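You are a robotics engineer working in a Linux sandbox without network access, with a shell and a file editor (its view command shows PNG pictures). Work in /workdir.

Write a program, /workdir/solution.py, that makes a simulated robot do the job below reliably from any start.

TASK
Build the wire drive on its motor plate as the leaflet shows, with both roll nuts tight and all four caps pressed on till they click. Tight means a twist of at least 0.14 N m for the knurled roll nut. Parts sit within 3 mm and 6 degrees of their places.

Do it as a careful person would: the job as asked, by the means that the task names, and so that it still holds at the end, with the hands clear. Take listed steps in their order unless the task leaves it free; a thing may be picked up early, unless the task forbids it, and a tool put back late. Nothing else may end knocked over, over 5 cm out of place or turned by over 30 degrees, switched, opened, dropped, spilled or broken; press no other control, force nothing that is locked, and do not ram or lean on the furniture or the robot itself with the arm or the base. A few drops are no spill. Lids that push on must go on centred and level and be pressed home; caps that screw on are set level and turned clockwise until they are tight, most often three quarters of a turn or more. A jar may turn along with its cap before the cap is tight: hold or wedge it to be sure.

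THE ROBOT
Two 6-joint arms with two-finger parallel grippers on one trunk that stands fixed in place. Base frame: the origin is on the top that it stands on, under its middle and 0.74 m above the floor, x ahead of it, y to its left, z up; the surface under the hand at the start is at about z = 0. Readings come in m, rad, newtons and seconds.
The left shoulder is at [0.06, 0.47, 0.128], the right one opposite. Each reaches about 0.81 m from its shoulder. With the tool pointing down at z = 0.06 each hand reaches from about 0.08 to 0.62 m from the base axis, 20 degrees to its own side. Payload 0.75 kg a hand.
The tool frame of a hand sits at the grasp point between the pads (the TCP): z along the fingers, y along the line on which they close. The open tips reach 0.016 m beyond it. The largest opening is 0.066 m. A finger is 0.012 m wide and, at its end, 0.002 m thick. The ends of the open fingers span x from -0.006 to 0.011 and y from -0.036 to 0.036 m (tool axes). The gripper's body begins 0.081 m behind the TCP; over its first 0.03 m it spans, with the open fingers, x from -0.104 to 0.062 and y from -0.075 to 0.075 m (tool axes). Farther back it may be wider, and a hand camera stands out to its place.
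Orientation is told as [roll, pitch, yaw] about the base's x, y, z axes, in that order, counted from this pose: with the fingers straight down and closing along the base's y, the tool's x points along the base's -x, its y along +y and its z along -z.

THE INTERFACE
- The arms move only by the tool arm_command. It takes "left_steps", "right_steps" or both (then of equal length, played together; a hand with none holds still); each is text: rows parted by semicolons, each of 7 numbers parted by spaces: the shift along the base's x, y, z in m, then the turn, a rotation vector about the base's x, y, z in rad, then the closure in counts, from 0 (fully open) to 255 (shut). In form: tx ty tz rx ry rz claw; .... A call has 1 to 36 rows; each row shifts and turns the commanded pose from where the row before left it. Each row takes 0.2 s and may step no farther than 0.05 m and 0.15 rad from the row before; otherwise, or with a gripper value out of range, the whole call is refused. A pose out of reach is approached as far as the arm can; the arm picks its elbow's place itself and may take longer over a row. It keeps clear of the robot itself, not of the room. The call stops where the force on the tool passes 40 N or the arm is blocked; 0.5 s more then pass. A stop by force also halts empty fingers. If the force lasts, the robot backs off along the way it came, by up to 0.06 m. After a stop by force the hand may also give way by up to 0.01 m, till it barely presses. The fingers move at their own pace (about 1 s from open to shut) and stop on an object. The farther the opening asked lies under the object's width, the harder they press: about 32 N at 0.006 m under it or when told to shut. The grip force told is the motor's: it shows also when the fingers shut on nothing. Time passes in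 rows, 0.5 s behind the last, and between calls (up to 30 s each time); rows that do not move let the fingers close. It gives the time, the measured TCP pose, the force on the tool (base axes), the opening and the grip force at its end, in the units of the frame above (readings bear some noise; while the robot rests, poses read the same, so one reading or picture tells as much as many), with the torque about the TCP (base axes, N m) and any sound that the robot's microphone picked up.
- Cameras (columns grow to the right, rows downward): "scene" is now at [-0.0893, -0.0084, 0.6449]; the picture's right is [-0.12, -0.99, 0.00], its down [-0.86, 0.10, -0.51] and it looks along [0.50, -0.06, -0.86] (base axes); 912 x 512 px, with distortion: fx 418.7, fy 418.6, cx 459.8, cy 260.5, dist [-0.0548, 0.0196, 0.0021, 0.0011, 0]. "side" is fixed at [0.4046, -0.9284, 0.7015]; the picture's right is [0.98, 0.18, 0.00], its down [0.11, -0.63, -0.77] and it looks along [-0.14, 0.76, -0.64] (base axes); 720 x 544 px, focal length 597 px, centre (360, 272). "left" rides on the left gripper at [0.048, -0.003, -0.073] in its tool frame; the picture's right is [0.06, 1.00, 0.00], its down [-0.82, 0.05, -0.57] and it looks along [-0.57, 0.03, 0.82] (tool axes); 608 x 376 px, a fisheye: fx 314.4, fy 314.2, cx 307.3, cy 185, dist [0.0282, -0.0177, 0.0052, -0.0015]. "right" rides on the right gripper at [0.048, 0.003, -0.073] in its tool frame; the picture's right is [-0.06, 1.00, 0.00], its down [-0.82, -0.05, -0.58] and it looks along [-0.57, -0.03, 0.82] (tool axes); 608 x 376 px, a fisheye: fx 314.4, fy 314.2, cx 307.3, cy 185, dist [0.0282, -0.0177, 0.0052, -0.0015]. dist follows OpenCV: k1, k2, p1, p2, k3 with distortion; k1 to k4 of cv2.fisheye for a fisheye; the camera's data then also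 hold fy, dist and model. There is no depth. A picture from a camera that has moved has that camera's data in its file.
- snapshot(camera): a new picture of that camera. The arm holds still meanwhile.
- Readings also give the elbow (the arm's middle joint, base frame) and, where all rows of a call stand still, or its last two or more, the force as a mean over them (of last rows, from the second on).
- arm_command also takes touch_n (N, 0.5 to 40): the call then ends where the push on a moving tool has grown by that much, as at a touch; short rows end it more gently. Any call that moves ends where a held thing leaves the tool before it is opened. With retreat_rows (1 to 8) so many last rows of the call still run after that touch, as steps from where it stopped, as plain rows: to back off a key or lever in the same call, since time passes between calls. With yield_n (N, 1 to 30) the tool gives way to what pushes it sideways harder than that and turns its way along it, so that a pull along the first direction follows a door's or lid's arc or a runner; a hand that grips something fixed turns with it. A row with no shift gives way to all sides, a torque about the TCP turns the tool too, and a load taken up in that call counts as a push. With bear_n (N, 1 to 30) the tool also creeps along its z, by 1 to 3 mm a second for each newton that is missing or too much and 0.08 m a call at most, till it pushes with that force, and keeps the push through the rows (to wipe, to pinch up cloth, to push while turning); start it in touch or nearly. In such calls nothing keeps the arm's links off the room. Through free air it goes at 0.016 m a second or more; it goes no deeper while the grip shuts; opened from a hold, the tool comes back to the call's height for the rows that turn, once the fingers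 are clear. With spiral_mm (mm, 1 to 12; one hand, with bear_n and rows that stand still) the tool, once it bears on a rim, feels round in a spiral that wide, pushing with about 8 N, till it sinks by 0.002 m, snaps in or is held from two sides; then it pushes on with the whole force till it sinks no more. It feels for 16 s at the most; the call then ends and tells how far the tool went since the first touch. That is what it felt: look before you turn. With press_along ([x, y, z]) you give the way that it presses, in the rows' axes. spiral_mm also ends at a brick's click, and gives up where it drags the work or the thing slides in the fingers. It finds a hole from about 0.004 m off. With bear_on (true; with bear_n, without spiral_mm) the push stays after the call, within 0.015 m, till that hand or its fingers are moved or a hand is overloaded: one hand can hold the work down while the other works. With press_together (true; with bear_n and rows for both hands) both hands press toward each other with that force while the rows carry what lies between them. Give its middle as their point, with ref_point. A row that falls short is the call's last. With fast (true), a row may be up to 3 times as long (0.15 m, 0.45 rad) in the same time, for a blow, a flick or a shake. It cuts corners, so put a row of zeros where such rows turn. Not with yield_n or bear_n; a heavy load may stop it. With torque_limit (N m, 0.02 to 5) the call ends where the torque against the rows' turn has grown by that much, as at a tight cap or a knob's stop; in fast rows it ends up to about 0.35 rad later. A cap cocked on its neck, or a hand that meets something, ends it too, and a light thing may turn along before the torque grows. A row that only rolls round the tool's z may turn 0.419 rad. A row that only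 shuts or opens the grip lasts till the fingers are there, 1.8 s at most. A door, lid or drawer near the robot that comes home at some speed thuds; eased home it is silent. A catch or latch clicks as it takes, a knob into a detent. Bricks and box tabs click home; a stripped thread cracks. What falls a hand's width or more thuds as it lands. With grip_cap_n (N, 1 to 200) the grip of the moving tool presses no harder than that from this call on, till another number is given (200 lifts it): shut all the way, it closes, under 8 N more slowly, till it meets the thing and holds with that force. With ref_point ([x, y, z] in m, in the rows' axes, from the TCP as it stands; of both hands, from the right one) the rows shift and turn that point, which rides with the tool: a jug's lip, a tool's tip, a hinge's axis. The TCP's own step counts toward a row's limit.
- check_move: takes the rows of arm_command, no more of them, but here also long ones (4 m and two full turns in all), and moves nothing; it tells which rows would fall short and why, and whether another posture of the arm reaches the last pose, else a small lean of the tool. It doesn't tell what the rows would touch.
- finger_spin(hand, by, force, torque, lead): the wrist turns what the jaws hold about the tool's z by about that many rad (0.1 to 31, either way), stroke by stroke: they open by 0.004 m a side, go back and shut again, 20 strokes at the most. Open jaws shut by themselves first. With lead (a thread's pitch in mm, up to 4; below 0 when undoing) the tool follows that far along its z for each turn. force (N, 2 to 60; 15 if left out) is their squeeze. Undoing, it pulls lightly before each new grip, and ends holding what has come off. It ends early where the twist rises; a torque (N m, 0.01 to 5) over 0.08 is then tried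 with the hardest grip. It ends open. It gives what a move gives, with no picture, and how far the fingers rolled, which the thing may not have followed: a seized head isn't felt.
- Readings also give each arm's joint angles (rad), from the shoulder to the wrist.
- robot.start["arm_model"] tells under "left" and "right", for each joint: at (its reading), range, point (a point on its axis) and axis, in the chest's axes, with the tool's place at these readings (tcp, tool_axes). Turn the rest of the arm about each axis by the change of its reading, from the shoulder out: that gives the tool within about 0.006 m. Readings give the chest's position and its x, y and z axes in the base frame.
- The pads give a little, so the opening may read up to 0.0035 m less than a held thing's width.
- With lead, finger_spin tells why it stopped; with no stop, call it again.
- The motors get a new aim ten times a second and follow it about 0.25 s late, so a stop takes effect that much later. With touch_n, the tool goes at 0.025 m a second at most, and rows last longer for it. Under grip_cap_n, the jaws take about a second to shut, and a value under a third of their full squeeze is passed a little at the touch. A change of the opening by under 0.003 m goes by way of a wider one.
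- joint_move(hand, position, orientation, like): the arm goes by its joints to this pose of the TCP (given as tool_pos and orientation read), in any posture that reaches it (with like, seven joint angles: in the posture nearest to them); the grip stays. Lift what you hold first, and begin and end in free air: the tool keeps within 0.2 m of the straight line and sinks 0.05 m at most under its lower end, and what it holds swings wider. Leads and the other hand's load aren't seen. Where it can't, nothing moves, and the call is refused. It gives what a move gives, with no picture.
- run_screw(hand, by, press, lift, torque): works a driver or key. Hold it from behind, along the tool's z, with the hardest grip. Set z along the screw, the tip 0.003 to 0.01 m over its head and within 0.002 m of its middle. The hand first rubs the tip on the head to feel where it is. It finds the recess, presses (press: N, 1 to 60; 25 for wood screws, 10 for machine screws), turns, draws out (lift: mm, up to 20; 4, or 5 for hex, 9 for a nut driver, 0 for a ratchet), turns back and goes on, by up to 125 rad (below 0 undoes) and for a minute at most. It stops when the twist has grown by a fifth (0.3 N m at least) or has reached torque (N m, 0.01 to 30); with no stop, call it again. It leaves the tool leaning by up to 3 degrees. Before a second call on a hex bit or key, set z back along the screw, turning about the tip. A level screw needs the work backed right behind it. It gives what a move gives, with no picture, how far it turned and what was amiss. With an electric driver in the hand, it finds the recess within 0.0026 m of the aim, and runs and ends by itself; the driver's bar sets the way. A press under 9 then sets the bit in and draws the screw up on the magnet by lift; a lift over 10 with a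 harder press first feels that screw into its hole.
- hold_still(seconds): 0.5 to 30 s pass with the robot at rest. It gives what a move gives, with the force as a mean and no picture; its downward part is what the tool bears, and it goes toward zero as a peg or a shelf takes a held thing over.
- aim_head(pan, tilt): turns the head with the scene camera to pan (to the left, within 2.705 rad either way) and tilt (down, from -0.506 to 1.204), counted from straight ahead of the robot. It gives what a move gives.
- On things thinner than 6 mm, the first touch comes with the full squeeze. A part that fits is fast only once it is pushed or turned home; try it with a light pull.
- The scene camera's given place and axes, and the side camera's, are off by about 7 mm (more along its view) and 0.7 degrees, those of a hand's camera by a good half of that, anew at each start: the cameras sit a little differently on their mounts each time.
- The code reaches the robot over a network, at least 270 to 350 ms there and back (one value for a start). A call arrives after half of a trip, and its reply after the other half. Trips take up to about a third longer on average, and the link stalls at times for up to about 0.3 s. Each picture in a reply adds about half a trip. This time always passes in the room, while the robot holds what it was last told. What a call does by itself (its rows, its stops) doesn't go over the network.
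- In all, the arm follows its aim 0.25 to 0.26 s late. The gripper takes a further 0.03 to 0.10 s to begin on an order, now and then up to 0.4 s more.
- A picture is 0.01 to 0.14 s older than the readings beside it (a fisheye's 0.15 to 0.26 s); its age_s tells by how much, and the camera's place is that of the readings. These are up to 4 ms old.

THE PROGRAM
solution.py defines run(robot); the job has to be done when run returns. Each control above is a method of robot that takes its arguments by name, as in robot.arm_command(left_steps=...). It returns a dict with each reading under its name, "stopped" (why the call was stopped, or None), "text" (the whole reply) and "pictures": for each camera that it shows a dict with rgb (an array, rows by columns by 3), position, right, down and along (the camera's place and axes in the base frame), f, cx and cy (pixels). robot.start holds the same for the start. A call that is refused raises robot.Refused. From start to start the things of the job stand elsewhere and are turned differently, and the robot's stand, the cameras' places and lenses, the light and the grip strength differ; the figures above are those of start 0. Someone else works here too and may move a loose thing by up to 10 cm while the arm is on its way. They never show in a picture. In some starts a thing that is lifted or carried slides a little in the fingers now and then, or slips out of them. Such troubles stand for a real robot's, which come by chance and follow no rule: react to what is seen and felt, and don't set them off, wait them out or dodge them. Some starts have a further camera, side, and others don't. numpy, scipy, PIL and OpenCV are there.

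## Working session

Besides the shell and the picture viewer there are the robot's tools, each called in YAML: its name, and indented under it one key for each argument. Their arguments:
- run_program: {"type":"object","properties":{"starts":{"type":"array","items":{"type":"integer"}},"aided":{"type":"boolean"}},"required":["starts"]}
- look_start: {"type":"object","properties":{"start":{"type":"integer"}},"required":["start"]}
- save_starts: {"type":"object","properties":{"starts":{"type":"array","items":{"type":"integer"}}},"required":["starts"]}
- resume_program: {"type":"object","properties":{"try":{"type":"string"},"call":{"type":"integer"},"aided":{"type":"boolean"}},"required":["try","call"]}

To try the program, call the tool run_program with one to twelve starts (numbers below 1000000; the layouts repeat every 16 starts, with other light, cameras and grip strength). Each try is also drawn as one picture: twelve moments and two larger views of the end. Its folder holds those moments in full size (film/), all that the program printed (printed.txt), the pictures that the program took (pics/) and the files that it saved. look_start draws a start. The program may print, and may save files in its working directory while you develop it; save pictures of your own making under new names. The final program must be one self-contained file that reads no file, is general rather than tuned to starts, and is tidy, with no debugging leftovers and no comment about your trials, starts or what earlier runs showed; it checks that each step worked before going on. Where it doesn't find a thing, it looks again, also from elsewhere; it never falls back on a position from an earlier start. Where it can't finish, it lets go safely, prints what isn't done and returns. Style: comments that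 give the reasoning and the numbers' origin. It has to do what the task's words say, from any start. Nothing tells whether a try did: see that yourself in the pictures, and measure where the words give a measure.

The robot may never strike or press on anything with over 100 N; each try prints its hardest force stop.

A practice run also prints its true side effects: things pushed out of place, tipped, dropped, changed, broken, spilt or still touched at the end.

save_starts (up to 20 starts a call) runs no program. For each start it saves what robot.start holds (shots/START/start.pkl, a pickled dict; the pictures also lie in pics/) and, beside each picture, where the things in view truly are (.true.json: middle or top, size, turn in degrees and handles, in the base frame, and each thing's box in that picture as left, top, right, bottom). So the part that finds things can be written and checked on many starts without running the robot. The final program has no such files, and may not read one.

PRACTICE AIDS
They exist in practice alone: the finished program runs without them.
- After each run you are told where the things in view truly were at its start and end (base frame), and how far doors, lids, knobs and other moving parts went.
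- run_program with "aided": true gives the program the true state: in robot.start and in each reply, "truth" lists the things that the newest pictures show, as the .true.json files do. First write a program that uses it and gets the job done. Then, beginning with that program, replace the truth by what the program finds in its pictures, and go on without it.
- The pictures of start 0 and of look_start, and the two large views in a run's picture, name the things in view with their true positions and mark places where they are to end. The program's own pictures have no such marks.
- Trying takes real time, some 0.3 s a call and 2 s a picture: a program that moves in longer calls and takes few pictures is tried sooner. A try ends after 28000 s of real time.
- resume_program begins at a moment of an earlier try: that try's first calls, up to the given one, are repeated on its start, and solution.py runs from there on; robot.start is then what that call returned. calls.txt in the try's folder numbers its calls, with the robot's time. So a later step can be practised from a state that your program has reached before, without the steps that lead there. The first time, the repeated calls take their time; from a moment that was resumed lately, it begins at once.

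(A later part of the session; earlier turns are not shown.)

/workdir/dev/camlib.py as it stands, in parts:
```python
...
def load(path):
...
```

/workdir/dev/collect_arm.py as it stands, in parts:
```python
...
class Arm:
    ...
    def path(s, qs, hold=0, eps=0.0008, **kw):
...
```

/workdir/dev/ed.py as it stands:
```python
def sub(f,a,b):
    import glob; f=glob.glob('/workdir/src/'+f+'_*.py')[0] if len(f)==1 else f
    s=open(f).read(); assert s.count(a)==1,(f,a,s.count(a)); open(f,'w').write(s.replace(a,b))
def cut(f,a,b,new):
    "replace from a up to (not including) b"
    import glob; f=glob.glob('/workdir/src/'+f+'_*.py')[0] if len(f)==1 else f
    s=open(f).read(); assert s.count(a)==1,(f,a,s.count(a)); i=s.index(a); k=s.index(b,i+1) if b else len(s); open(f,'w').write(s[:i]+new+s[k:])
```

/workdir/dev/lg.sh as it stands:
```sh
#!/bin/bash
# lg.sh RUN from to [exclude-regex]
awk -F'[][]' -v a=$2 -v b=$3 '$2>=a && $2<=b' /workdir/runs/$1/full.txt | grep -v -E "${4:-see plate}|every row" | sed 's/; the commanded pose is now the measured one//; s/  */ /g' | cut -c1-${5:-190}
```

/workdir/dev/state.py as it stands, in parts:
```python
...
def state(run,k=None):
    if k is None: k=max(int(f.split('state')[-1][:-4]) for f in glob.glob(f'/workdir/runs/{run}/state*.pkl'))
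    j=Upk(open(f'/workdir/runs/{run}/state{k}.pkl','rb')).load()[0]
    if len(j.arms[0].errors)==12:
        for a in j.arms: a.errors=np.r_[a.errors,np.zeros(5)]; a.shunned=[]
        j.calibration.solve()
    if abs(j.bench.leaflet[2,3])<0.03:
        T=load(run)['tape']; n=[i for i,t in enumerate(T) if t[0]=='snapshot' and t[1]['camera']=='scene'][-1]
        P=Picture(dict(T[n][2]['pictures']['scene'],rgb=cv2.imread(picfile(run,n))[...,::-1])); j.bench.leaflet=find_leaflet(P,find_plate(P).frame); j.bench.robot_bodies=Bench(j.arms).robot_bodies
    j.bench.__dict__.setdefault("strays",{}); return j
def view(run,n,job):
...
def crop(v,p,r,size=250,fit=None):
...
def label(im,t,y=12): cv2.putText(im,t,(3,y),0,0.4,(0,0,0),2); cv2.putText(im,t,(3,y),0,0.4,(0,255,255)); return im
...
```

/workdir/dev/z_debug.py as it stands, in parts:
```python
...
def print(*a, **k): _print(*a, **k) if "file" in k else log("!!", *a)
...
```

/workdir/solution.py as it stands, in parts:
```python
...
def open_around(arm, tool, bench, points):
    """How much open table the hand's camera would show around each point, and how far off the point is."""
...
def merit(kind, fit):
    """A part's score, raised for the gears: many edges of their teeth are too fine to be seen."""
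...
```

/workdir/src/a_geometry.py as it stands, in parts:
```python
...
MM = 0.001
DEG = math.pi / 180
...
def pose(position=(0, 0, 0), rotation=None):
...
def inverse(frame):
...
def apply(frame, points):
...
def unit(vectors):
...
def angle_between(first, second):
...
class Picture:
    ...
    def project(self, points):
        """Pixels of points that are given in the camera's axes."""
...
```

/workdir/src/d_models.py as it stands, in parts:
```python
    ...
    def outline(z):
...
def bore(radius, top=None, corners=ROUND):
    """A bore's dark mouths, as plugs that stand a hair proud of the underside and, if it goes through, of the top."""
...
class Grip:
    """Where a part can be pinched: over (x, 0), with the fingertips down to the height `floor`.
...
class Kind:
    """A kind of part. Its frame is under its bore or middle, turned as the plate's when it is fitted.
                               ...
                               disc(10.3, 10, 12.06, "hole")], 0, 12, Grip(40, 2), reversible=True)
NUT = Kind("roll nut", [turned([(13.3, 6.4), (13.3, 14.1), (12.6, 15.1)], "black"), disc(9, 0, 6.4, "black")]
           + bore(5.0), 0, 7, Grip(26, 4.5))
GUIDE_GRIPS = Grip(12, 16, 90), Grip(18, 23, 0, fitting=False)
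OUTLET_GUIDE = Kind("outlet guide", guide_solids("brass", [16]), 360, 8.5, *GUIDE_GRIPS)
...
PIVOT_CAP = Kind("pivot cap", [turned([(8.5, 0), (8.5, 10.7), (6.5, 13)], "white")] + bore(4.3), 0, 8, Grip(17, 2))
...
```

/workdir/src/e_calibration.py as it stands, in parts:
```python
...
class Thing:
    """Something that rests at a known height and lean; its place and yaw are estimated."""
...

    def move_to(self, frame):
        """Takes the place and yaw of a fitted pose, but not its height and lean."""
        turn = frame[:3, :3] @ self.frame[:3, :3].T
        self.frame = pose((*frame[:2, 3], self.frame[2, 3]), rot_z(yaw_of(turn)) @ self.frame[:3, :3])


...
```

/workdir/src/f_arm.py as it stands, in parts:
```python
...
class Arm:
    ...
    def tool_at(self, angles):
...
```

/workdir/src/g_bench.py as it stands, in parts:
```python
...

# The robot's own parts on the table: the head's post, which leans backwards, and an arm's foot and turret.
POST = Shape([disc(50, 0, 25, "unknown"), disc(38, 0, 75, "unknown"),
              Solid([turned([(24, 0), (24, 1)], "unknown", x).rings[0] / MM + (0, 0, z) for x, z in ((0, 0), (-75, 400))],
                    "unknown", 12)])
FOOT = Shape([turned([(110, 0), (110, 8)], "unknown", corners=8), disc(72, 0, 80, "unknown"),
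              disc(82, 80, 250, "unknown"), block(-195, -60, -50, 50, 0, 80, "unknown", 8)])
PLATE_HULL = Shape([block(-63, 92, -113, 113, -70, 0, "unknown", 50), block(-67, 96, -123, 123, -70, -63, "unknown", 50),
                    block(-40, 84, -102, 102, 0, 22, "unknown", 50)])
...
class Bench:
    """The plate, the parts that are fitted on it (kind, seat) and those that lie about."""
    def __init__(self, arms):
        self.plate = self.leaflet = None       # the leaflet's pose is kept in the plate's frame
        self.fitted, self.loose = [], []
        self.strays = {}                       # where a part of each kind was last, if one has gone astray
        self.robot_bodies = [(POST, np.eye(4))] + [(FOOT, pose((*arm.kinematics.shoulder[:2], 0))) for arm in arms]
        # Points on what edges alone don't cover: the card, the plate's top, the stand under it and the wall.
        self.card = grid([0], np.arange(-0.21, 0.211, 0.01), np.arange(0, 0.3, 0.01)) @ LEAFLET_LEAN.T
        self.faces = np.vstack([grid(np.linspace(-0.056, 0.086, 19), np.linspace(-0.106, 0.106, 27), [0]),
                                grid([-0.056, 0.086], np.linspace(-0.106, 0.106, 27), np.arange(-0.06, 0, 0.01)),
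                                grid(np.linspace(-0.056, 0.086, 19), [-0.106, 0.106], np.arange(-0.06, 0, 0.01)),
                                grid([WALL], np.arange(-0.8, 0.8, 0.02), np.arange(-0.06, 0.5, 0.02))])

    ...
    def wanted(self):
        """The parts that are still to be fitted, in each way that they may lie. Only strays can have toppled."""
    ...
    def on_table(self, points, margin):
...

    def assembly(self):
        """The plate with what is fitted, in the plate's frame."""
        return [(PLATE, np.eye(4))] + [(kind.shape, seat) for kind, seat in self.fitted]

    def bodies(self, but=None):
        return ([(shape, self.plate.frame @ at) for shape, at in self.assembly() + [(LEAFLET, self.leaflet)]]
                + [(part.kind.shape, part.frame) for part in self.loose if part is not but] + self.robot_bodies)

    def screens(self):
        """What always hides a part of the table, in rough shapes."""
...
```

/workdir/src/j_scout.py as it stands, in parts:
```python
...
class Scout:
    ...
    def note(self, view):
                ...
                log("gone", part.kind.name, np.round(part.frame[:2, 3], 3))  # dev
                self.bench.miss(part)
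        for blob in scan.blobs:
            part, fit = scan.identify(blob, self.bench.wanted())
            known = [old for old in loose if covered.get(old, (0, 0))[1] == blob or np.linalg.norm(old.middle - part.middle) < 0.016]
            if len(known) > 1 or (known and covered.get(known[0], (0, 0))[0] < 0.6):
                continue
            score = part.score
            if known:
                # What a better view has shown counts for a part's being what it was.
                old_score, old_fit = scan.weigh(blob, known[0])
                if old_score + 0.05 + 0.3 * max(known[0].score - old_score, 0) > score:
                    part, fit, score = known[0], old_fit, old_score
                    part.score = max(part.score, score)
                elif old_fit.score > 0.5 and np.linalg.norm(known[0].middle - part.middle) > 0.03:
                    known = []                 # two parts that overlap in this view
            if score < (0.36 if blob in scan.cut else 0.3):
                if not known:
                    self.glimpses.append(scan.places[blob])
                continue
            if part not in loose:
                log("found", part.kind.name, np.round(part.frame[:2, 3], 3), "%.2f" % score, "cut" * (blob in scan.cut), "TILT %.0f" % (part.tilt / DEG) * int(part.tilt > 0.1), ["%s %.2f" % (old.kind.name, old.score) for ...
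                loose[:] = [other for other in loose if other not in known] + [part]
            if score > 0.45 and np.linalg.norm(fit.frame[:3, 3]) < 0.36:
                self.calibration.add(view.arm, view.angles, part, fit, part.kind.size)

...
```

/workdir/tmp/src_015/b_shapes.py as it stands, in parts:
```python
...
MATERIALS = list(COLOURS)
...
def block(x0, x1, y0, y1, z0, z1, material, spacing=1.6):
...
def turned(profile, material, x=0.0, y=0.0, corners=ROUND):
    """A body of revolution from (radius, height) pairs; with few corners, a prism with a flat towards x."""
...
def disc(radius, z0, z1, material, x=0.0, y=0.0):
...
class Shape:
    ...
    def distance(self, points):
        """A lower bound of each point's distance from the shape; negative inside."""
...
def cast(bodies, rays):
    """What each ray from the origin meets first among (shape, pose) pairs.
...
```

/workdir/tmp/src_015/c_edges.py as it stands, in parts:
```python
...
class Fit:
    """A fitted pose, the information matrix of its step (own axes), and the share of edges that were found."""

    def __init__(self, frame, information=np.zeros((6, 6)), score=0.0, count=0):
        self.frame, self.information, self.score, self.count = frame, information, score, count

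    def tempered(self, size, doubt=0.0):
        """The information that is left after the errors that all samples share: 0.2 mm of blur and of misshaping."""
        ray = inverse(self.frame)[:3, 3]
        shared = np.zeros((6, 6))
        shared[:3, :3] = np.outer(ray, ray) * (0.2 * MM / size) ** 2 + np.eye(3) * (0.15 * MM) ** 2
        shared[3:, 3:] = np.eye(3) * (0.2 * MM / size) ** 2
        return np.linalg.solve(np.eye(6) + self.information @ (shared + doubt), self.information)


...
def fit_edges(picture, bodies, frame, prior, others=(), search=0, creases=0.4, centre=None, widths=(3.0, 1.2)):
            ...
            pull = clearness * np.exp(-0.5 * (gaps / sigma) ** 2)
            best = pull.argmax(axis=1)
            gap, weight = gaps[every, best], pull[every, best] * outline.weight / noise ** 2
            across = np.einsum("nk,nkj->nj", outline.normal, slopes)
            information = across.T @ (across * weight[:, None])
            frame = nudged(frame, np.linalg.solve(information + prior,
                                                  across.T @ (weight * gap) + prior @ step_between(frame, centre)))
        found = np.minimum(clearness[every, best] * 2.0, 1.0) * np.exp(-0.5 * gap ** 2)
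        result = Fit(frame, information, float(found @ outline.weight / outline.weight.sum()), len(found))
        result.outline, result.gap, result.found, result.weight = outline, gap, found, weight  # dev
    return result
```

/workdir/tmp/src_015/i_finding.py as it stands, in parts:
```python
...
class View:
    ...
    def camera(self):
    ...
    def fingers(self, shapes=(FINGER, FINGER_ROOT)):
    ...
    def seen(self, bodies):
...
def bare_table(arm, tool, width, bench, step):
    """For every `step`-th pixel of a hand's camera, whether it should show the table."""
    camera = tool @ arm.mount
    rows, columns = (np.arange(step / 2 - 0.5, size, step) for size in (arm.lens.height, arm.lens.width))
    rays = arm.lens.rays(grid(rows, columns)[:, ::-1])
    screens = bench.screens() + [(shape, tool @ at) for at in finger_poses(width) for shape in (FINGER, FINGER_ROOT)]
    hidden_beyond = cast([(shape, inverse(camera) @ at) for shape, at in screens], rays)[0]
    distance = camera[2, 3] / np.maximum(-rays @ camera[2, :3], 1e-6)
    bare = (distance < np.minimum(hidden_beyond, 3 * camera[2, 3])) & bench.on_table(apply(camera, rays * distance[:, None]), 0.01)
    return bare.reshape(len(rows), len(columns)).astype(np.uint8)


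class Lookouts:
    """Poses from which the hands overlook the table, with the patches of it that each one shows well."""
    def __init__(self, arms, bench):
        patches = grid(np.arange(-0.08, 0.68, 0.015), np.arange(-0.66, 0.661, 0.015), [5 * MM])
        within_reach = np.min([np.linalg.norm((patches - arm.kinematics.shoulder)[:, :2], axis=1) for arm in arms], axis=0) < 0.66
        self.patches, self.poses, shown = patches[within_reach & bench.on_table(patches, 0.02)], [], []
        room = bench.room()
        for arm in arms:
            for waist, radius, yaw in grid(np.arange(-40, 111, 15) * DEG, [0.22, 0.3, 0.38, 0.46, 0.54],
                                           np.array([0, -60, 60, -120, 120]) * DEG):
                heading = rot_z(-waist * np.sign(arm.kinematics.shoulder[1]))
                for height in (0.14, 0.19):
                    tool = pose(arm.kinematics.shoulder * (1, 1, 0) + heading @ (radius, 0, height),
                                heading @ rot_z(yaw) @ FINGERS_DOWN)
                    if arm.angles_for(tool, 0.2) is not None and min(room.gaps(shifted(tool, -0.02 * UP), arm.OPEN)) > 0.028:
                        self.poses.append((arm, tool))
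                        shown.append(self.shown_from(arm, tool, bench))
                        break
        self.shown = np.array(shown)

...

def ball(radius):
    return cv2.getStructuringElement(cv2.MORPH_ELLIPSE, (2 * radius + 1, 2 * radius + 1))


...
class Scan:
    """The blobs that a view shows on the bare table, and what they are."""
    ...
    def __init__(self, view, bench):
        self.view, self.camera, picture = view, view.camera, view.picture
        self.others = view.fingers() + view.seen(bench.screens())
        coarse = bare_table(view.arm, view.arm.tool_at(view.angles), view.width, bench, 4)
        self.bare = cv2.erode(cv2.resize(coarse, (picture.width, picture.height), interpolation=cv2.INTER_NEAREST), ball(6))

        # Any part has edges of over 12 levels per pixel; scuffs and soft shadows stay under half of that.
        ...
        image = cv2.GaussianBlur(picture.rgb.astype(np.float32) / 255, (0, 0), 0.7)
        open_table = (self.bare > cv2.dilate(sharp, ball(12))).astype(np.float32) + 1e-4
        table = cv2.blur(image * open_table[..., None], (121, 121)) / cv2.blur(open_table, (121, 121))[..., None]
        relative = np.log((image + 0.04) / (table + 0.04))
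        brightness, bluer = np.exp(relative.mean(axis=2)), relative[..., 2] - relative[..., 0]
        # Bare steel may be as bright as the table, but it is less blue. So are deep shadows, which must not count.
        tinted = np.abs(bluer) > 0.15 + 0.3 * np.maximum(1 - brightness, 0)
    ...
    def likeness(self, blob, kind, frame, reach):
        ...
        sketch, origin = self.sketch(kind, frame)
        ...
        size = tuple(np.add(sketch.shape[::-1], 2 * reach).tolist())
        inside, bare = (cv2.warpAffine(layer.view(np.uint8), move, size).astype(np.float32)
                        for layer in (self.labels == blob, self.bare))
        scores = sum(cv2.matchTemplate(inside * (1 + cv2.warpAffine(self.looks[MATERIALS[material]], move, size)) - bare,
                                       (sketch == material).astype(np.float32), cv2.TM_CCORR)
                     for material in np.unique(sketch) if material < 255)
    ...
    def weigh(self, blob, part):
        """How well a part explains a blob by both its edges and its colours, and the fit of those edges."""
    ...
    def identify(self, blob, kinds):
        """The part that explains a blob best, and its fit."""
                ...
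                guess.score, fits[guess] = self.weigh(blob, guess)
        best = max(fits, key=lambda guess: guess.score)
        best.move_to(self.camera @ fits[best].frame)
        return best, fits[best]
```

View /workdir/tmp/a.png

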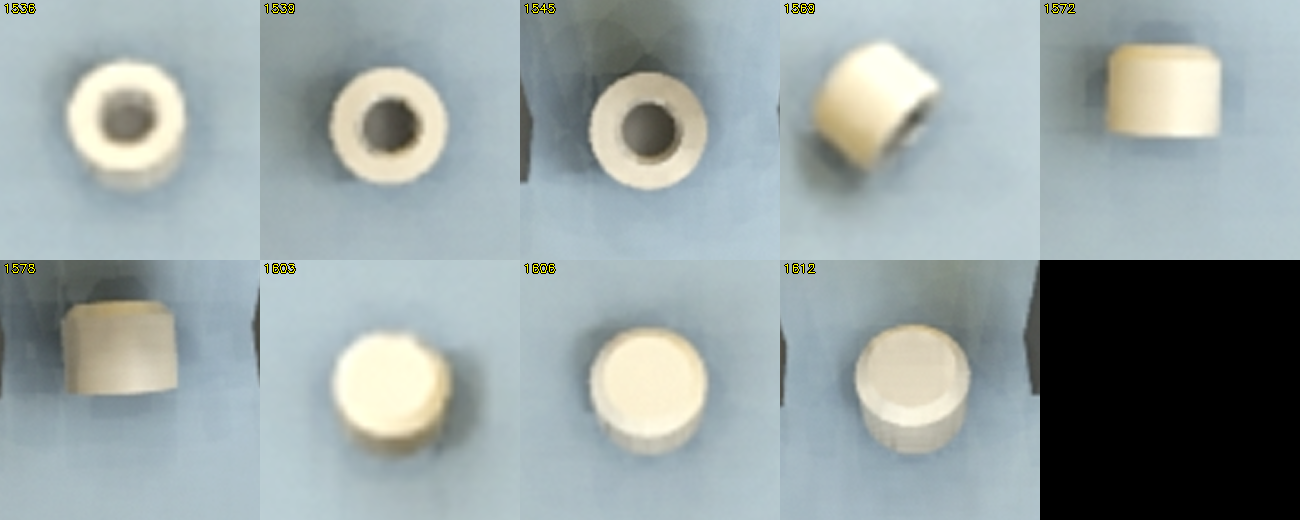

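```bash
cd /workdir/dev; python3 - <<'E'
from ed import *
sub('d','''NUT = Kind("roll nut", [turned([(13.3, 6.4), (13.3, 14.1), (12.6, 15.1)], "black"), disc(9, 0, 6.4, "black")]
           + bore(5.0), 0, 7, Grip(26, 4.5))''','''NUT = Kind("roll nut", [turned([(10, 3.8), (13.3, 6.4), (13.3, 14.1), (12.6, 15.1)], "black"), disc(9.5, 0, 3.8, "black")]
           + bore(3.9), 0, 7, Grip(26, 4.5))''')
E
cat > t_lie2.py <<'E'
from state import *
def lies(run,k,kind,items):
  j=state(run,k)
  for n,p in items:
    v=view(run,n,j); s=Scan(v,j.bench)
    if not s.blobs: print(n,'no blob'); continue
    b=min(s.blobs,key=lambda b:np.linalg.norm(s.places[b][:2]-p)); o=[]
    for l in kind.lies:
        t,f=s.identify(b,[Thing(kind,l)]); w=f.outline.weight.sum() if hasattr(f,'outline') else 0
        o.append('%3.0f: %.2f e%.2f w%.0f sum%.0f'%(t.tilt/DEG,t.score,f.score,w,(f.score-.4)*w))
    print(n,'cut'*(b in s.cut),' | '.join(o))
if __name__=='__main__':
  lies('017_start2',6,NUT,[(605,(.223,.105)),(608,(.223,.105)),(611,(.223,.105)),(638,(.14,.106)),(691,(.125,.12)),(81,(.435,-.398)),(414,(.435,-.398)),(57,(.31,.57)),(584,(.31,.57))])
  lies('017_start0',12,PIVOT_CAP,[(n,(.41,-.4)) for n in (1536,1539,1569,1572,1603,1606)])
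  lies('017_start0',7,OUTLET_GUIDE,[(n,(.47,-.41)) for n in (1153,1156,1176,1179,1206,1209,1237)])
E
python3 t_lie2.py
```

```text
605 cut   0: 0.75 e0.93 w67 sum35 |  59: 0.64 e0.81 w73 sum30 | 180: 0.63 e0.80 w102 sum41 |  90: 0.64 e0.81 w67 sum27
608    0: 0.81 e0.88 w68 sum33 |  59: 0.62 e0.70 w64 sum19 | 180: 0.73 e0.81 w99 sum40 |  90: 0.26 e0.34 w107 sum-7
611    0: 0.66 e0.71 w55 sum17 |  59: 0.44 e0.49 w66 sum6 | 180: 0.77 e0.84 w74 sum33 |  90: 0.22 e0.34 w77 sum-5
638    0: 0.77 e0.84 w68 sum30 |  59: 0.59 e0.66 w65 sum17 | 180: 0.78 e0.86 w99 sum46 |  90: 0.25 e0.34 w103 sum-6
691    0: 0.74 e0.85 w70 sum31 |  59: 0.56 e0.66 w64 sum17 | 180: 0.72 e0.84 w101 sum44 |  90: 0.22 e0.29 w108 sum-11
81    0: 0.82 e0.92 w69 sum36 |  59: 0.77 e0.86 w71 sum32 | 180: 0.40 e0.46 w101 sum6 |  90: 0.41 e0.48 w114 sum9
414    0: 0.74 e0.87 w68 sum32 |  59: 0.56 e0.69 w63 sum18 | 180: 0.34 e0.41 w98 sum1 |  90: 0.25 e0.35 w107 sum-5
57    0: 0.79 e0.92 w68 sum35 |  59: 0.68 e0.80 w76 sum30 | 180: 0.39 e0.47 w113 sum8 |  90: 0.68 e0.81 w65 sum27
584    0: 0.82 e0.85 w68 sum30 |  59: 0.62 e0.67 w64 sum17 | 180: 0.40 e0.42 w99 sum2 |  90: 0.27 e0.33 w107 sum-7
1536    0: 0.61 e0.76 w65 sum23 |  90: 0.48 e0.56 w82 sum13 | 131: 0.43 e0.60 w83 sum16 | 180: 0.71 e0.90 w78 sum39
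1539    0: 0.59 e0.70 w45 sum14 |  90: 0.27 e0.41 w54 sum0 | 131: 0.34 e0.55 w81 sum12 | 180: 0.91 e0.96 w48 sum27
1569    0: 0.28 e0.50 w65 sum7 |  90: 0.36 e0.61 w76 sum16 | 131: 0.23 e0.39 w79 sum-1 | 180: 0.23 e0.43 w78 sum3
1572    0: 0.32 e0.45 w45 sum2 |  90: 0.72 e0.80 w54 sum21 | 131: 0.21 e0.43 w82 sum3 | 180: 0.26 e0.40 w48 sum0
1603    0: 0.50 e0.72 w67 sum22 |  90: 0.31 e0.45 w83 sum4 | 131: 0.33 e0.42 w85 sum1 | 180: 0.36 e0.54 w78 sum11
1606    0: 0.74 e0.82 w64 sum27 |  90: 0.42 e0.46 w81 sum5 | 131: 0.37 e0.52 w81 sum10 | 180: 0.52 e0.59 w76 sum14
1153    0: 0.16 e0.35 w111 sum-6 |  46: 0.28 e0.45 w96 sum5 |  90: 0.37 e0.60 w100 sum20 |  90: 0.61 e0.80 w98 sum39 |  90: 0.33 e0.57 w99 sum17 | 180: 0.21 e0.43 w95 sum3 | 147: 0.25 e0.43 w95 sum3
1156    0: 0.08 e0.25 w98 sum-14 |  46: 0.19 e0.40 w77 sum0 |  90: 0.37 e0.61 w81 sum17 |  90: 0.66 e0.88 w80 sum38 |  90: 0.15 e0.36 w60 sum-2 | 180: 0.10 e0.26 w120 sum-17 | 147: 0.21 e0.43 w77 sum2
1176    0: 0.29 e0.41 w108 sum1 |  46: 0.26 e0.42 w91 sum2 |  90: 0.38 e0.57 w115 sum19 |  90: 0.61 e0.72 w112 sum36 |  90: 0.18 e0.31 w104 sum-9 | 180: 0.21 e0.34 w115 sum-7 | 147: 0.22 e0.38 w90 sum-2
1179    0: 0.27 e0.46 w97 sum6 |  46: 0.21 e0.42 w77 sum2 |  90: 0.35 e0.65 w98 sum24 |  90: 0.64 e0.86 w98 sum45 |  90: 0.16 e0.31 w110 sum-10 | 180: 0.30 e0.52 w94 sum11 | 147: 0.13 e0.25 w98 sum-15
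1206    0: 0.20 e0.37 w114 sum-3 |  46: 0.22 e0.36 w98 sum-4 |  90: 0.36 e0.53 w113 sum15 |  90: 0.60 e0.73 w112 sum37 |  90: 0.34 e0.56 w108 sum17 | 180: 0.21 e0.38 w108 sum-3 | 147: 0.20 e0.32 w94 sum-8
1209    0: 0.34 e0.42 w113 sum2 |  46: 0.19 e0.32 w107 sum-8 |  90: 0.49 e0.65 w98 sum25 |  90: 0.77 e0.83 w97 sum41 |  90: 0.11 e0.21 w107 sum-21 | 180: 0.42 e0.49 w95 sum9 | 147: 0.08 e0.19 w105 sum-22
1237    0: 0.73 e0.85 w96 sum43 |  46: 0.69 e0.80 w92 sum37 |  90: 0.06 e0.34 w98 sum-6 |  90: 0.06 e0.33 w98 sum-7 |  90: 0.33 e0.48 w121 sum9 | 180: 0.64 e0.77 w97 sum36 | 147: 0.65 e0.81 w94 sum39
```

```bash
cd /workdir/dev; python3 - <<'E'
from ed import *
sub('c','''    """A fitted pose, the information matrix of its step (own axes), and the share of edges that were found."""

    def __init__(self, frame, information=np.zeros((6, 6)), score=0.0, count=0):
        self.frame, self.information, self.score, self.count = frame, information, score, count
''','''    """A fitted pose, the information matrix of its step (own axes), and what share of how many edges was found."""

    def __init__(self, frame, information=np.zeros((6, 6)), score=0.0, count=0):
        self.frame, self.information, self.score, self.count = frame, information, score, count
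''')
sub('c','''        result = Fit(frame, information, float(found @ outline.weight / outline.weight.sum()), len(found))''','''        result = Fit(frame, information, np.average(found, weights=outline.weight), round(outline.weight.sum()))''')
sub('i','''def ball(radius):''','''def evidence(kind, fit):
    """Tells how a part lies. Edges are summed, since a plain top would fit an underside as well as its own edges do."""
    return (merit(kind, fit) - 0.4) * fit.count


def ball(radius):''')
sub('i','''        best = max(fits, key=lambda guess: guess.score)
''','''        best = max(fits, key=lambda guess: guess.score)
        rivals = [guess for guess in fits if guess.is_toppled(best) and guess.score > 0.7 * best.score]
        best = max([best] + rivals, key=lambda guess: evidence(guess.kind, fits[guess]))
''')
sub('e','''    def move_to(self, frame):''','''    def is_toppled(self, other):
        """Whether it is the same kind of part as another, but lies on another side."""
        return self.kind is other.kind and angle_between(self.frame[2, :3], other.frame[2, :3]) > 0.1

    def move_to(self, frame):''')
cut('j','''            if known:
                # What a better''','''            if score < (0.36''','''            if known:
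                old = known[0]
                old_score, old_fit = scan.weigh(blob, old)
                if part.is_toppled(old):
                    same = 1.1 * evidence(old.kind, old_fit) > evidence(part.kind, fit)
                else:                          # what a better view has shown counts for a part's being what it was
                    same = old_score + 0.05 + 0.3 * max(old.score - old_score, 0) > score
                if same:
                    part, fit, score = old, old_fit, old_score
                    part.score = max(part.score, score)
                elif old_fit.score > 0.5 and np.linalg.norm(old.middle - part.middle) > 0.03:
                    known = []                 # two parts that overlap in this view
''')
E
grep -n "\.count" ../src/*.py | cut -c1-150; ./lg.sh 017_start13 50 200 "see|survey" 110 | head -60; cat > t_c13.py <<'E'
from state import *
import re
run='017_start13'; j=state(run,12); p=np.array([.112,-.371,.007]); T=load(run)['tape']; ims=[]
L=j.lookouts; i=np.argsort(np.linalg.norm(L.patches-p,axis=1))[:6]; print(L.patches[i],L.shown[:,i].sum(0))
for n,t in enumerate(T):
    if t[0]=='snapshot' and t[1]['camera']=='right' and 1010<n<1263:
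        v=view(run,n,j); m,d=open_around(v.arm,v.arm.tool,j.bench,[p])
        if m[0]>0.002 and d[0]<0.42:
            s=Scan(v,j.bench); b=[b for b in range(1,len(s.places)) if np.linalg.norm(s.places[b]-p)<0.03]; o=''
            if b: t_,f=s.identify(b[0],j.bench.wanted()); o='%.0fmm %s %.2f e%.2f'%(s.sizes[b[0]]*1e3,t_.kind.name[:9],t_.score,f.score)
            ims.append(label(label(crop(v,p,.04,200),'%d m%.0f d%.0f'%(n,m[0]*1e3,d[0]*1e3)),o,26))
print(len(ims)); ims=ims[:18]
while len(ims)%6: ims.append(0*ims[0])
cv2.imwrite('../tmp/a.png',np.vstack([np.hstack(ims[i:i+6]) for i in range(0,len(ims),6)]))
E
python3 t_c13.py
```

```text
../src/c_edges.py:125:        self.frame, self.information, self.score, self.count = frame, information, score, count
../src/f_arm.py:51:        self.clicks += heard.count("snap") - heard.count("pop")
../src/i_finding.py:139:    return (merit(kind, fit) - 0.4) * fit.count
../src/i_finding.py:247:            if tried.count(model) < 3 and len(tried) < 7 + 2 * sum(other.tilt > 0.1 for other in models):
../src/j_scout.py:82:        if fit.score > 0.52 and fit.count > 150:
[52] calibrated right 7 [ 20. 5. 5. -36. -11. -17. -2. 2. -8. -2. 1. 5. -0. 0. -1. 0. -2.] [5.7 6.6 5.6 3.7 3.
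[52] checkpoint -1
[57] found drive gear [0.185 0.194] 0.57 []
[57] found inlet guide [0.293 0.355] 0.71 []
[57] found pivot cap [0.38 0.373] 0.68 []
[57] found feed roll [0.411 0.297] 0.52 []
[57] found pressure roll [0.414 0.215] 0.56 cut []
[57] found orange pressure arm [0.545 0.299] 0.56 cut []
[60] found spring tensioner [0.322 0.416] 0.37 cut []
[63] found roll nut [0.162 0.351] 0.82 []
[63] found roll cap [0.322 0.164] 0.71 []
[63] found motor pinion [0.288 0.313] 0.56 []
[66] found drive gear [ 0.109 -0.202] 0.55 []
[66] found feed roll [ 0.199 -0.188] 0.61 []
[66] found roll cap [ 0.289 -0.279] 0.68 []
[83] found spring tensioner [ 0.355 -0.481] 0.53 []
[83] found outlet guide [ 0.578 -0.397] 0.70 []
[86] found yellow pressure arm [ 0.421 -0.276] 0.65 cut []
[89] found pressure roll [ 0.218 -0.414] 0.72 []
[89] found roll nut [ 0.199 -0.468] 0.63 []
[95] found middle guide [ 0.374 -0.133] 0.55 cut []
[197] checkpoint 0
[197] ## motor pinion [0.288 0.311] left cost 0.8 lean 0 final t=531 real=533 cpu=132
[[ 0.115 -0.375  0.005]
 [ 0.115 -0.36   0.005]
 [ 0.1   -0.375  0.005]
 [ 0.1   -0.36   0.005]
 [ 0.13  -0.375  0.005]
 [ 0.115 -0.39   0.005]] [0 0 0 0 0 0]
0Traceback (most recent call last):
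  File "/workdir/dev/t_c13.py", line 14, in <module>
    cv2.imwrite('../tmp/a.png',np.vstack([np.hstack(ims[i:i+6]) for i in range(0,len(ims),6)]))
                               ~~~~~~~~~^^^^^^^^^^^^^^^^^^^^^^^^^^^^^^^^^^^^^^^^^^^^^^^^^^^^^^
    return _nx.concatenate(arrs, 0, dtype=dtype, casting=casting)
           ~~~~~~~~~~~~~~~^^^^^^^^^^^^^^^^^^^^^^^^^^^^^^^^^^^^^^^
ValueError: need at least one array to concatenate
```

```bash
cd /workdir/dev; cat > t_c13.py <<'E'
from state import *
import re
run='017_start13'; j=state(run,12); p=np.array([.112,-.371,.007]); T=load(run)['tape']; ims=[]
for n,t in enumerate(T):
    if t[0]=='snapshot' and t[1]['camera']=='right' and 50<n<1263:
        v=view(run,n,j); X=apply(inverse(v.camera),p); px=v.picture.project(X)
        if X[2]>0 and 10<px[0]<598 and 10<px[1]<366 and np.linalg.norm(X)<.4 and cast(v.fingers()+v.seen(j.bench.screens()),unit(X)[None])[0][0]>np.linalg.norm(X):
            m,d=open_around(v.arm,v.arm.tool,j.bench,[p]); s=Scan(v,j.bench)
            e=cv2.morphologyEx(s.bare,cv2.MORPH_GRADIENT,np.ones((2,2),np.uint8))>0; v.picture.rgb=v.picture.rgb.copy(); v.picture.rgb[e]=(0,255,0)
            ims.append(label(crop(v,p,.06,200),'%d m%.0f d%.0f'%(n,m[0]*1e3,d[0]*1e3)))
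print(len(ims)); ims=ims[:12]
while len(ims)%6: ims.append(0*ims[0])
cv2.imwrite('../tmp/a.png',np.vstack([np.hstack(ims[i:i+6]) for i in range(0,len(ims),6)]))
E
python3 t_c13.py
```

```text
10
```

View /workdir/tmp/a.png

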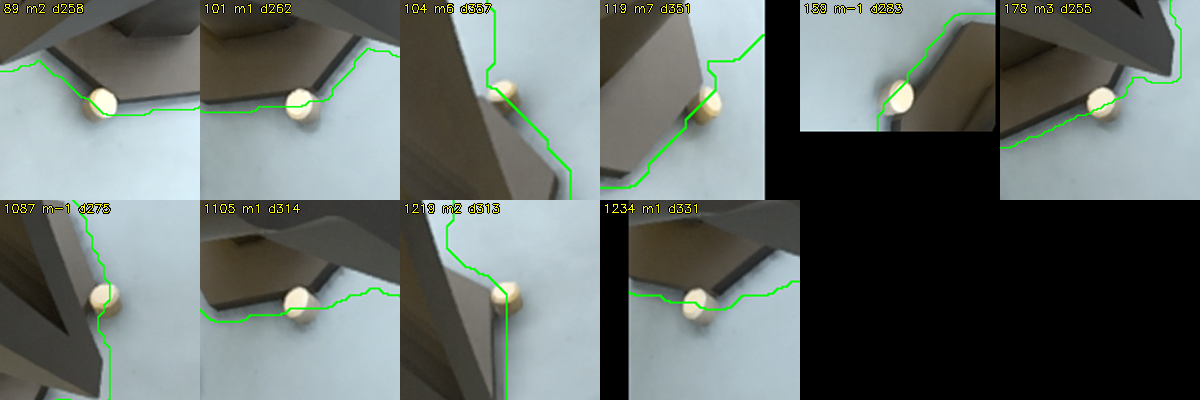

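```bash
cd /workdir/dev; python3 - <<'E'
from ed import *
sub('g','''an arm's foot and turret.''','''an arm's turret and sole.''')
sub('g','''FOOT = Shape([turned([(110, 0), (110, 8)], "unknown", corners=8), disc(72, 0, 80, "unknown"),
              disc(82, 80, 250, "unknown"), block(-195, -60, -50, 50, 0, 80, "unknown", 8)])
''','''TURRET = Shape([disc(72, 0, 80, "unknown"), disc(82, 80, 250, "unknown"), block(-195, -60, -50, 50, 0, 80, "unknown", 8)])
SOLE = Shape([turned([(110, 0), (110, 8)], "black", corners=8)])
''')
sub('g','''        self.robot_bodies = [(POST, np.eye(4))] + [(FOOT, pose((*arm.kinematics.shoulder[:2], 0))) for arm in arms]
''','''        self.feet = np.array([arm.kinematics.shoulder * (1, 1, 0) for arm in arms])
        self.robot_bodies = [(POST, np.eye(4))] + [(TURRET, pose(foot)) for foot in self.feet]
        self.soles = [(SOLE, pose(foot)) for foot in self.feet]
''')
sub('g','''if part is not but] + self.robot_bodies)''','''if part is not but] + self.robot_bodies + self.soles)''')
sub('g','''    def assembly(self):''','''    def from_feet(self, points):
        return np.linalg.norm((points[:, None] - self.feet)[..., :2], axis=2).min(axis=1)

    def assembly(self):''')
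sub('i','''    """For every `step`-th pixel of a hand's camera, whether it should show the table."""''','''    """For every `step`-th pixel of a hand's camera: 1 where it should show the table, 2 for an arm's sole, else 0."""''')
sub('i','''    bare = (distance < np.minimum(hidden_beyond, 3 * camera[2, 3])) & bench.on_table(apply(camera, rays * distance[:, None]), 0.01)
    return bare.reshape(len(rows), len(columns)).astype(np.uint8)
''','''    points = apply(camera, rays * distance[:, None])
    bare = (distance < np.minimum(hidden_beyond, 3 * camera[2, 3])) & bench.on_table(points, 0.01)
    return (bare * (1 + (bench.from_feet(points) < SOLE.radius + 4 * MM))).reshape(len(rows), len(columns)).astype(np.uint8)
''')
sub('i','''        within_reach = np.min([np.linalg.norm((patches - arm.kinematics.shoulder)[:, :2], axis=1) for arm in arms], axis=0) < 0.66
''','''        within_reach = (bench.from_feet(patches) > 0.105) & (bench.from_feet(patches) < 0.66)
''')
sub('i','''view.seen(bench.screens())
''','''view.seen(bench.screens() + bench.soles)
''')
sub('i','''        self.bare = cv2.erode(cv2.resize(coarse, (picture.width, picture.height), interpolation=cv2.INTER_NEAREST), ball(6))
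''','''        ground = cv2.resize(coarse, (picture.width, picture.height), interpolation=cv2.INTER_NEAREST)
        self.bare, sole = cv2.erode(np.minimum(ground, 1), ball(6)), cv2.dilate(ground // 2, ball(6))
''')
sub('i','''(self.bare > cv2.dilate(sharp, ball(12)))''','''(self.bare > sole + cv2.dilate(sharp, ball(12)))''')
sub('i','''        # Bare steel may be as''','''        # A part may stand hard by a sole and overlap it in the picture, so only what is dark there is left out.
        self.bare &= 1 - cv2.dilate(sole & (brightness < 0.7), ball(2))
        # Bare steel may be as''')
sub('j','fit.count > 150','fit.count > 100')
sub('/workdir/dev/state.py','''j.bench.__dict__.setdefault("strays",{}); return j''','''B=Bench(j.arms); j.bench.__dict__.update(feet=B.feet,soles=B.soles,robot_bodies=B.robot_bodies); j.bench.__dict__.setdefault("strays",{}); return j''')
s=open('t_c13.py').read().replace("            e=cv2.morph","""            o=[(s.sizes[b],*s.identify(b,j.bench.wanted())) for b in s.blobs if j.bench.from_feet(s.places[[b]])[0]<.13]; print(n,['%.0f %s %.2f e%.2f'%(a*1e3,t.kind.name,t.score,f.score) for a,t,f in o])
            e=cv2.morph""");open('t_c13.py','w').write(s)
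E
python3 t_c13.py; python3 - <<'E'
from state import *
j=state('017_start13',12); L=Lookouts(j.arms,j.bench); i=np.argsort(np.linalg.norm(L.patches-(.112,-.371,0),axis=1))[:6]; print(L.shown[:,i].sum(0))
im=np.zeros((60,100,3),np.uint8)
for p,c in zip(L.patches,L.shown.sum(0)): im[55-int(round((p[0]+.08)/.015)),94-int(round((p[1]+.66)/.015))]=(0,0,255) if c==0 else (0,min(255,100+5*c),0)
a=cv2.imread('../tmp/a.png'); cv2.imwrite('../tmp/a.png',np.vstack([a,np.pad(cv2.resize(im,None,fx=6,fy=6,interpolation=0),((0,0),(0,600),(0,0)))]))
E
```

```text
89 ['11 pivot cap 0.20 e0.83']
101 ['13 pivot cap 0.19 e0.77']
104 []
119 []
159 ['13 pivot cap 0.20 e0.77']
178 ['12 pivot cap 0.16 e0.77']
1087 ['11 pivot cap 0.22 e0.87']
1105 []
1219 ['11 pivot cap 0.17 e0.76']
1234 []
10
[22 27 23 26 30 22]
```

View /workdir/tmp/a.png

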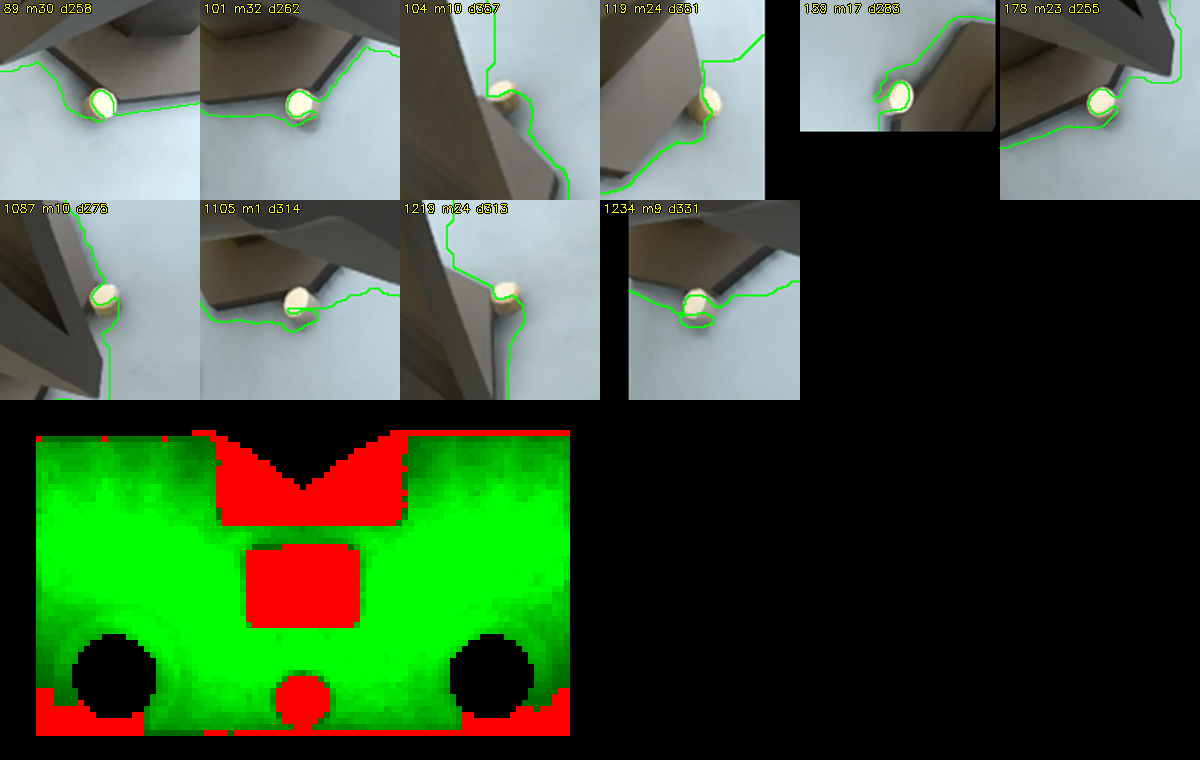

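```bash
cd /workdir/dev; python3 - <<'E'
from ed import *
sub('i','''        self.bare &= 1 - cv2.dilate(sole & (brightness < 0.7), ball(2))
''','''        self.murky = self.bare & cv2.dilate(sole & (brightness < 0.65), ball(1))
        self.bare -= self.murky
''')
sub('i','''        inside, bare = (cv2.warpAffine(layer.view(np.uint8), move, size).astype(np.float32)
                        for layer in (self.labels == blob, self.bare))
        scores = sum(cv2.matchTemplate(inside * (1 + cv2.warpAffine(self.looks[MATERIALS[material]], move, size)) - bare,
''','''        inside, against = (cv2.warpAffine(layer.astype(np.float32), move, size)
                           for layer in (self.labels == blob, self.bare - self.murky / 2))
        scores = sum(cv2.matchTemplate(inside * (1 + cv2.warpAffine(self.looks[MATERIALS[material]], move, size)) - against,
''')
E
python3 t_c13.py; ./lg.sh 017_start0 354 711 "see plate|see held" 120 | awk 'NR<32 || (NR>88 && NR<112)'; ./lg.sh 017_start0 1655 1673 "see plate" 120
```

```text
89 ['14 pivot cap 0.52 e0.83']
101 ['19 pivot cap 0.59 e0.78']
104 ['11 pivot cap 0.32 e0.69']
119 ['12 pivot cap 0.34 e0.70']
159 ['15 pivot cap 0.39 e0.77']
178 ['16 pivot cap 0.53 e0.78']
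1087 ['13 pivot cap 0.52 e0.87']
1105 []
1219 ['13 pivot cap 0.42 e0.76']
1234 ['15 pivot cap 0.41 e0.78']
10
[354] see seated feed roll 0.84 171 [-0. -0. -0.3 3.5 5.3 0. ]
[354] TRUE [0.255, -0.14, 0.088] [0.082, 0.094] yaw 90.0 tilt 0 off [-2. -1. 0.]
[354] checkpoint 4
[354] ## feed roll [0.477 0.191] left cost 4.2 lean -10 final t=698 real=710 cpu=166
[359] see feed roll 0.74 179 [-0.3 -0. -0. -0.6 1.6 0. ]
[365] see feed roll 0.69 164 [-0.5 0.3 -0.2 -0.7 -1.7 0.3]
[367] at grip [ 0.1 -0.4 0.3]
[368] gripped 38.3 off [ 0.5 -0.1 0.7 -0.9 0.8 0.9] [ 1.7 -0.9 5.3]
[369] moved in hand 14 [-0.8 0. -0. 0. -0. 0. ]
[378] over [ 0.02 -0.94 -2.31] learnt [ 0.1 -0.1 0.1] bias [0. 0. 0.]
[381] over [-0.7 0.1 2.8] learnt [-0.1 0.2 -0.4] bias [0.1 0.7 2. ]
[384] over [ 0.2 -0.47 -0.3 ] learnt [-0.1 -0.1 0.2] bias [0.4 0.8 0.1]
[387] over [-0.14 0.19 -1.4 ] learnt [ 0. 0.1 -0.1] bias [0.3 0.9 0.4]
[391] lower [15. 12.1 9.6 5.9 4.5] [ 3.9 -10.9 11.8]
[392] lower [4.5 4. ] [ 3.2 -7. 14.3]
[395] moved in hand 114 [ 0.1 -0. 0.1 0.1 9.6 -0. ]
[395] true held [-2. -1. 0.] tilt 11
[395] over [-0.33 0.8 0.31] learnt [-0.7 0.5 0.1] bias [0.4 0.9 1. ]
[398] over [-0.11 0.21 0.16] learnt [ 0. -0.1 0. ] bias [0.1 0.7 0.9]
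[401] lower [16.3 12. 10.1 8.7] [ 0.2 -1. 11.2]
[402] lower [8.7 8.7] [ 0.4 -0.4 14.6]
[405] over [-0.41 0.51 -1.99] learnt [ 0. 0. -0.] bias [0.1 0.5 0.8]
[408] over [ 2.96 -2.24 4.02] learnt [ 0. -0.1 0.2] bias [0.5 0.1 2.5]
[411] over [-0.69 0.77 -1.08] learnt [ 0. 0. -0.3] bias [-1.3 1.4 0.2]
[414] over [-0.58 0.63 -1.15] learnt [-0.2 0. 0.1] bias [-0.9 1. 0.5]
[417] lower [15. 11.6 8. 8.5] [ 1.1 -1.5 12.8]
[418] lower [8.5 7.7] [-0.4 1.7 16.8]
[421] over [ 0.84 -1.52 4. ] learnt [ 0.1 -0. 0.1] bias [-0.7 0.7 1.2]
[424] over [-0.75 0.4 -1.01] learnt [-0. 0.1 -0. ] bias [-1.3 2. -2.2]
[427] over [-0.82 -0.03 -2.29] learnt [-0. -0. -0.1] bias [-0.9 1.8 -1.6]
[430] over [ 2.44 -0.74 4.06] learnt [ 0. -0. -0.] bias [-0.5 1.8 -0.5]
[589] see feed roll 0.82 180 [ 0.2 0. -0.6 0.1 -1.4 -0. ]
[595] see feed roll 0.70 165 [ 0.6 -0. -0.7 -1.6 -2.5 -0.3]
[597] at grip [0.4 0.1 0.6]
[598] gripped 38.6 off [ 0.5 0.5 0.2 0. -2.3 4.1] [0.5 0.5 5.9]
[599] moved in hand 11 [-0.7 0. -0. 0. -0. -0. ]
[608] over [ 1.04 -1.47 4.06] learnt [-0. 0. -0.1] bias [0. 0. 0.]
[611] over [ 0.58 -0.34 3.49] learnt [-0.1 -0.1 0.1] bias [-0.9 1.3 -3. ]
[614] true held [-2. -1. -1.] tilt 3
[614] over [-0.12 0.82 -4.51] learnt [ 0.1 0.1 -0.2] bias [-1.3 1.4 -3. ]
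[617] true held [-2. -1. 0.] tilt 3
[617] over [-0.24 0.84 -1.24] learnt [-0. -0.1 0.1] bias [-1.2 1. -0.8]
[620] lower [15.1 10.7 10. 8.9] [ 4. -9.2 13.8]
[621] lower [8.9 8.6] [ 3.2 -7. 16.3]
[624] over [-0.29 0.38 -0.79] learnt [-0.1 0. -0.1] bias [-1.1 0.6 -0.2]
[627] over [ 1.47 -1. 3.89] learnt [ 0. -0. 0.1] bias [-0.9 0.3 0.4]
[630] over [-0.32 1.15 -2.38] learnt [ 0.1 0.1 -0. ] bias [-1.8 0.8 -1.8]
[633] over [-0.25 0.38 -2.33] learnt [-0.2 -0.1 -0.1] bias [-1.5 0.3 -0.7]
[636] lower [14.3 9.6 8.2 9.3] [ 3.3 -6.9 13.2]
[638] lower [9.3 8. 8. ] [ 2.5 -4.6 17.5]
[641] over [ 0.7 -0.58 3.87] learnt [-0.1 -0. -0.1] bias [-1.5 0.1 0.5]
[644] over [ 0.26 -0.55 3.51] learnt [0. 0. 0.1] bias [-2.2 0.6 -2.9]
[647] over [-0.99 0.98 -4.47] learnt [ 0. 0. -0.2] bias [-2.3 0.9 -3. ]
[650] over [-0.25 -0.01 3.33] learnt [ 0. -0.1 0.3] bias [-1.8 0.5 -0.9]
[1656] see held pivot cap 0.63 0.65 74 
[1660] see held pivot cap 0.60 0.59 75 
[1660] over [ 0.21 -2.04 -1.33] learnt [ 0. -0.1 -0.1] bias [0. 0. 0.]
[1663] see held pivot cap 0.64 0.64 75 
[1663] over [ 0.1 -0.24 1.52] learnt [-0. 0. 0.2] bias [-0.2 1.7 1.1]
[1668] lower [12.8 10.2 6.6 4.2 1.4 0.3] [ 9.8 -19.2 4.2]
[1669] ~ arm_command heard: snap
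[1673] see seated pivot cap 0.90 90 [-0.1 0. 1.8 -2.6 4.3 -0. ]
[1673] TRUE [0.335, -0.08, 0.102] [0.096, 0.109] yaw 129.0 tilt 0 off [-2. -0. 2.]
[1673] checkpoint 14
[1673] ## pressure roll [ 0.429 -0.103] right cost 4.8 lean 0 final t=2663 real=2471 cpu=393
```

```bash
cd /workdir/dev; cat > t_stick.py <<'E'
from state import *
R=[]
for d in sorted(sum((glob.glob('/workdir/runs/%s*'%a) for a in sys.argv[1:]),[])):
    run=os.path.basename(d); j=state(run,0); D=pickle.load(open(d+'/dbg.pkl','rb'))['servo']
    for a in j.arms:
        r=[]
        for s in D:
            if s['side']==a.side:
                w=a.tool_at(s['want']); e=(a.tool_at(s['q'])-w)[:3,3]*1e3
                r.append((np.linalg.norm((w[:3,3]-a.kinematics.shoulder)[:2]),np.linalg.norm(e[:2]),e[2],s['want'][2],*(1e3*(s['q']-s['want'])[1:3]),*(1e3*(s['run_up']-s['want'])[1:3])))
        r=np.array(r); R+=list(r); f=r[r[:,0]>.5]
        if len(f)>8 and (f[:,2]>2.5).mean()>0.05: print(run,a.side,len(f),'stuck %.2f'%(f[:,2]>2.5).mean(),f[f[:,2]>2.5].mean(0).round(2))
R=np.array(R)
for lo,hi in ((0,.3),(.3,.4),(.4,.46),(.46,.5),(.5,.53),(.53,.56),(.56,.58),(.58,.7)):
    f=R[(R[:,0]>lo)&(R[:,0]<=hi)]
    if len(f): print(lo,len(f),'xy',np.percentile(f[:,1],[50,90]).round(2),'z',np.percentile(f[:,2],[5,50,95]).round(1),'stuck %.2f'%(f[:,2]>2.5).mean(),'elbow %.2f'%f[:,3].mean(),'runup',f[:,6:].mean(0).round(1))
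E
python3 t_stick.py 015 017
```

```text
015_start10 left 18 stuck 0.06 [  0.53   0.33   2.91   0.73  -1.69  -6.66  -0.55 -15.69]
015_start3 left 9 stuck 0.11 [  0.53   0.56   2.58   0.78  -1.54  -5.93  -0.53 -15.75]
015_start4 left 43 stuck 0.07 [  0.56   0.71   2.77   0.7   -1.08  -6.75   0.3  -17.23]
015_start7 left 45 stuck 0.09 [  0.61   1.87   3.64   0.58  -0.67  -9.08   1.64 -19.71]
017_start0 left 100 stuck 0.20 [  0.56   2.59   4.29   0.89  -3.06  -7.01  -2.09 -13.21]
017_start13 left 9 stuck 0.11 [  0.52   0.76   2.92   0.78  -2.97  -4.54  -0.42 -15.93]
0 124 xy [0.64 1.91] z [-0.1  0.5  1.7] stuck 0.01 elbow 2.27 runup [-15.1  -6.9]
0.3 288 xy [0.62 1.14] z [-0.7  0.2  1.1] stuck 0.00 elbow 1.72 runup [-7.8 -8.2]
0.4 326 xy [0.61 1.11] z [-1.3  0.1  0.9] stuck 0.01 elbow 1.38 runup [-5.1 -9.8]
0.46 255 xy [0.67 1.37] z [-1.5 -0.1  1.1] stuck 0.00 elbow 1.15 runup [ -3.9 -10.8]
0.5 123 xy [0.72 1.22] z [-2.1 -0.2  1.1] stuck 0.02 elbow 0.95 runup [ -3.4 -11. ]
0.53 165 xy [0.61 1.24] z [-3.5 -0.4  2.3] stuck 0.04 elbow 0.68 runup [  0.  -16.9]
0.56 169 xy [1.16 2.86] z [-2.8 -0.3  4.4] stuck 0.12 elbow 0.81 runup [ -1.5 -14.1]
0.58 89 xy [1.4  2.01] z [-2.4 -0.4  2.9] stuck 0.07 elbow 0.68 runup [ -0.7 -15.3]
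```

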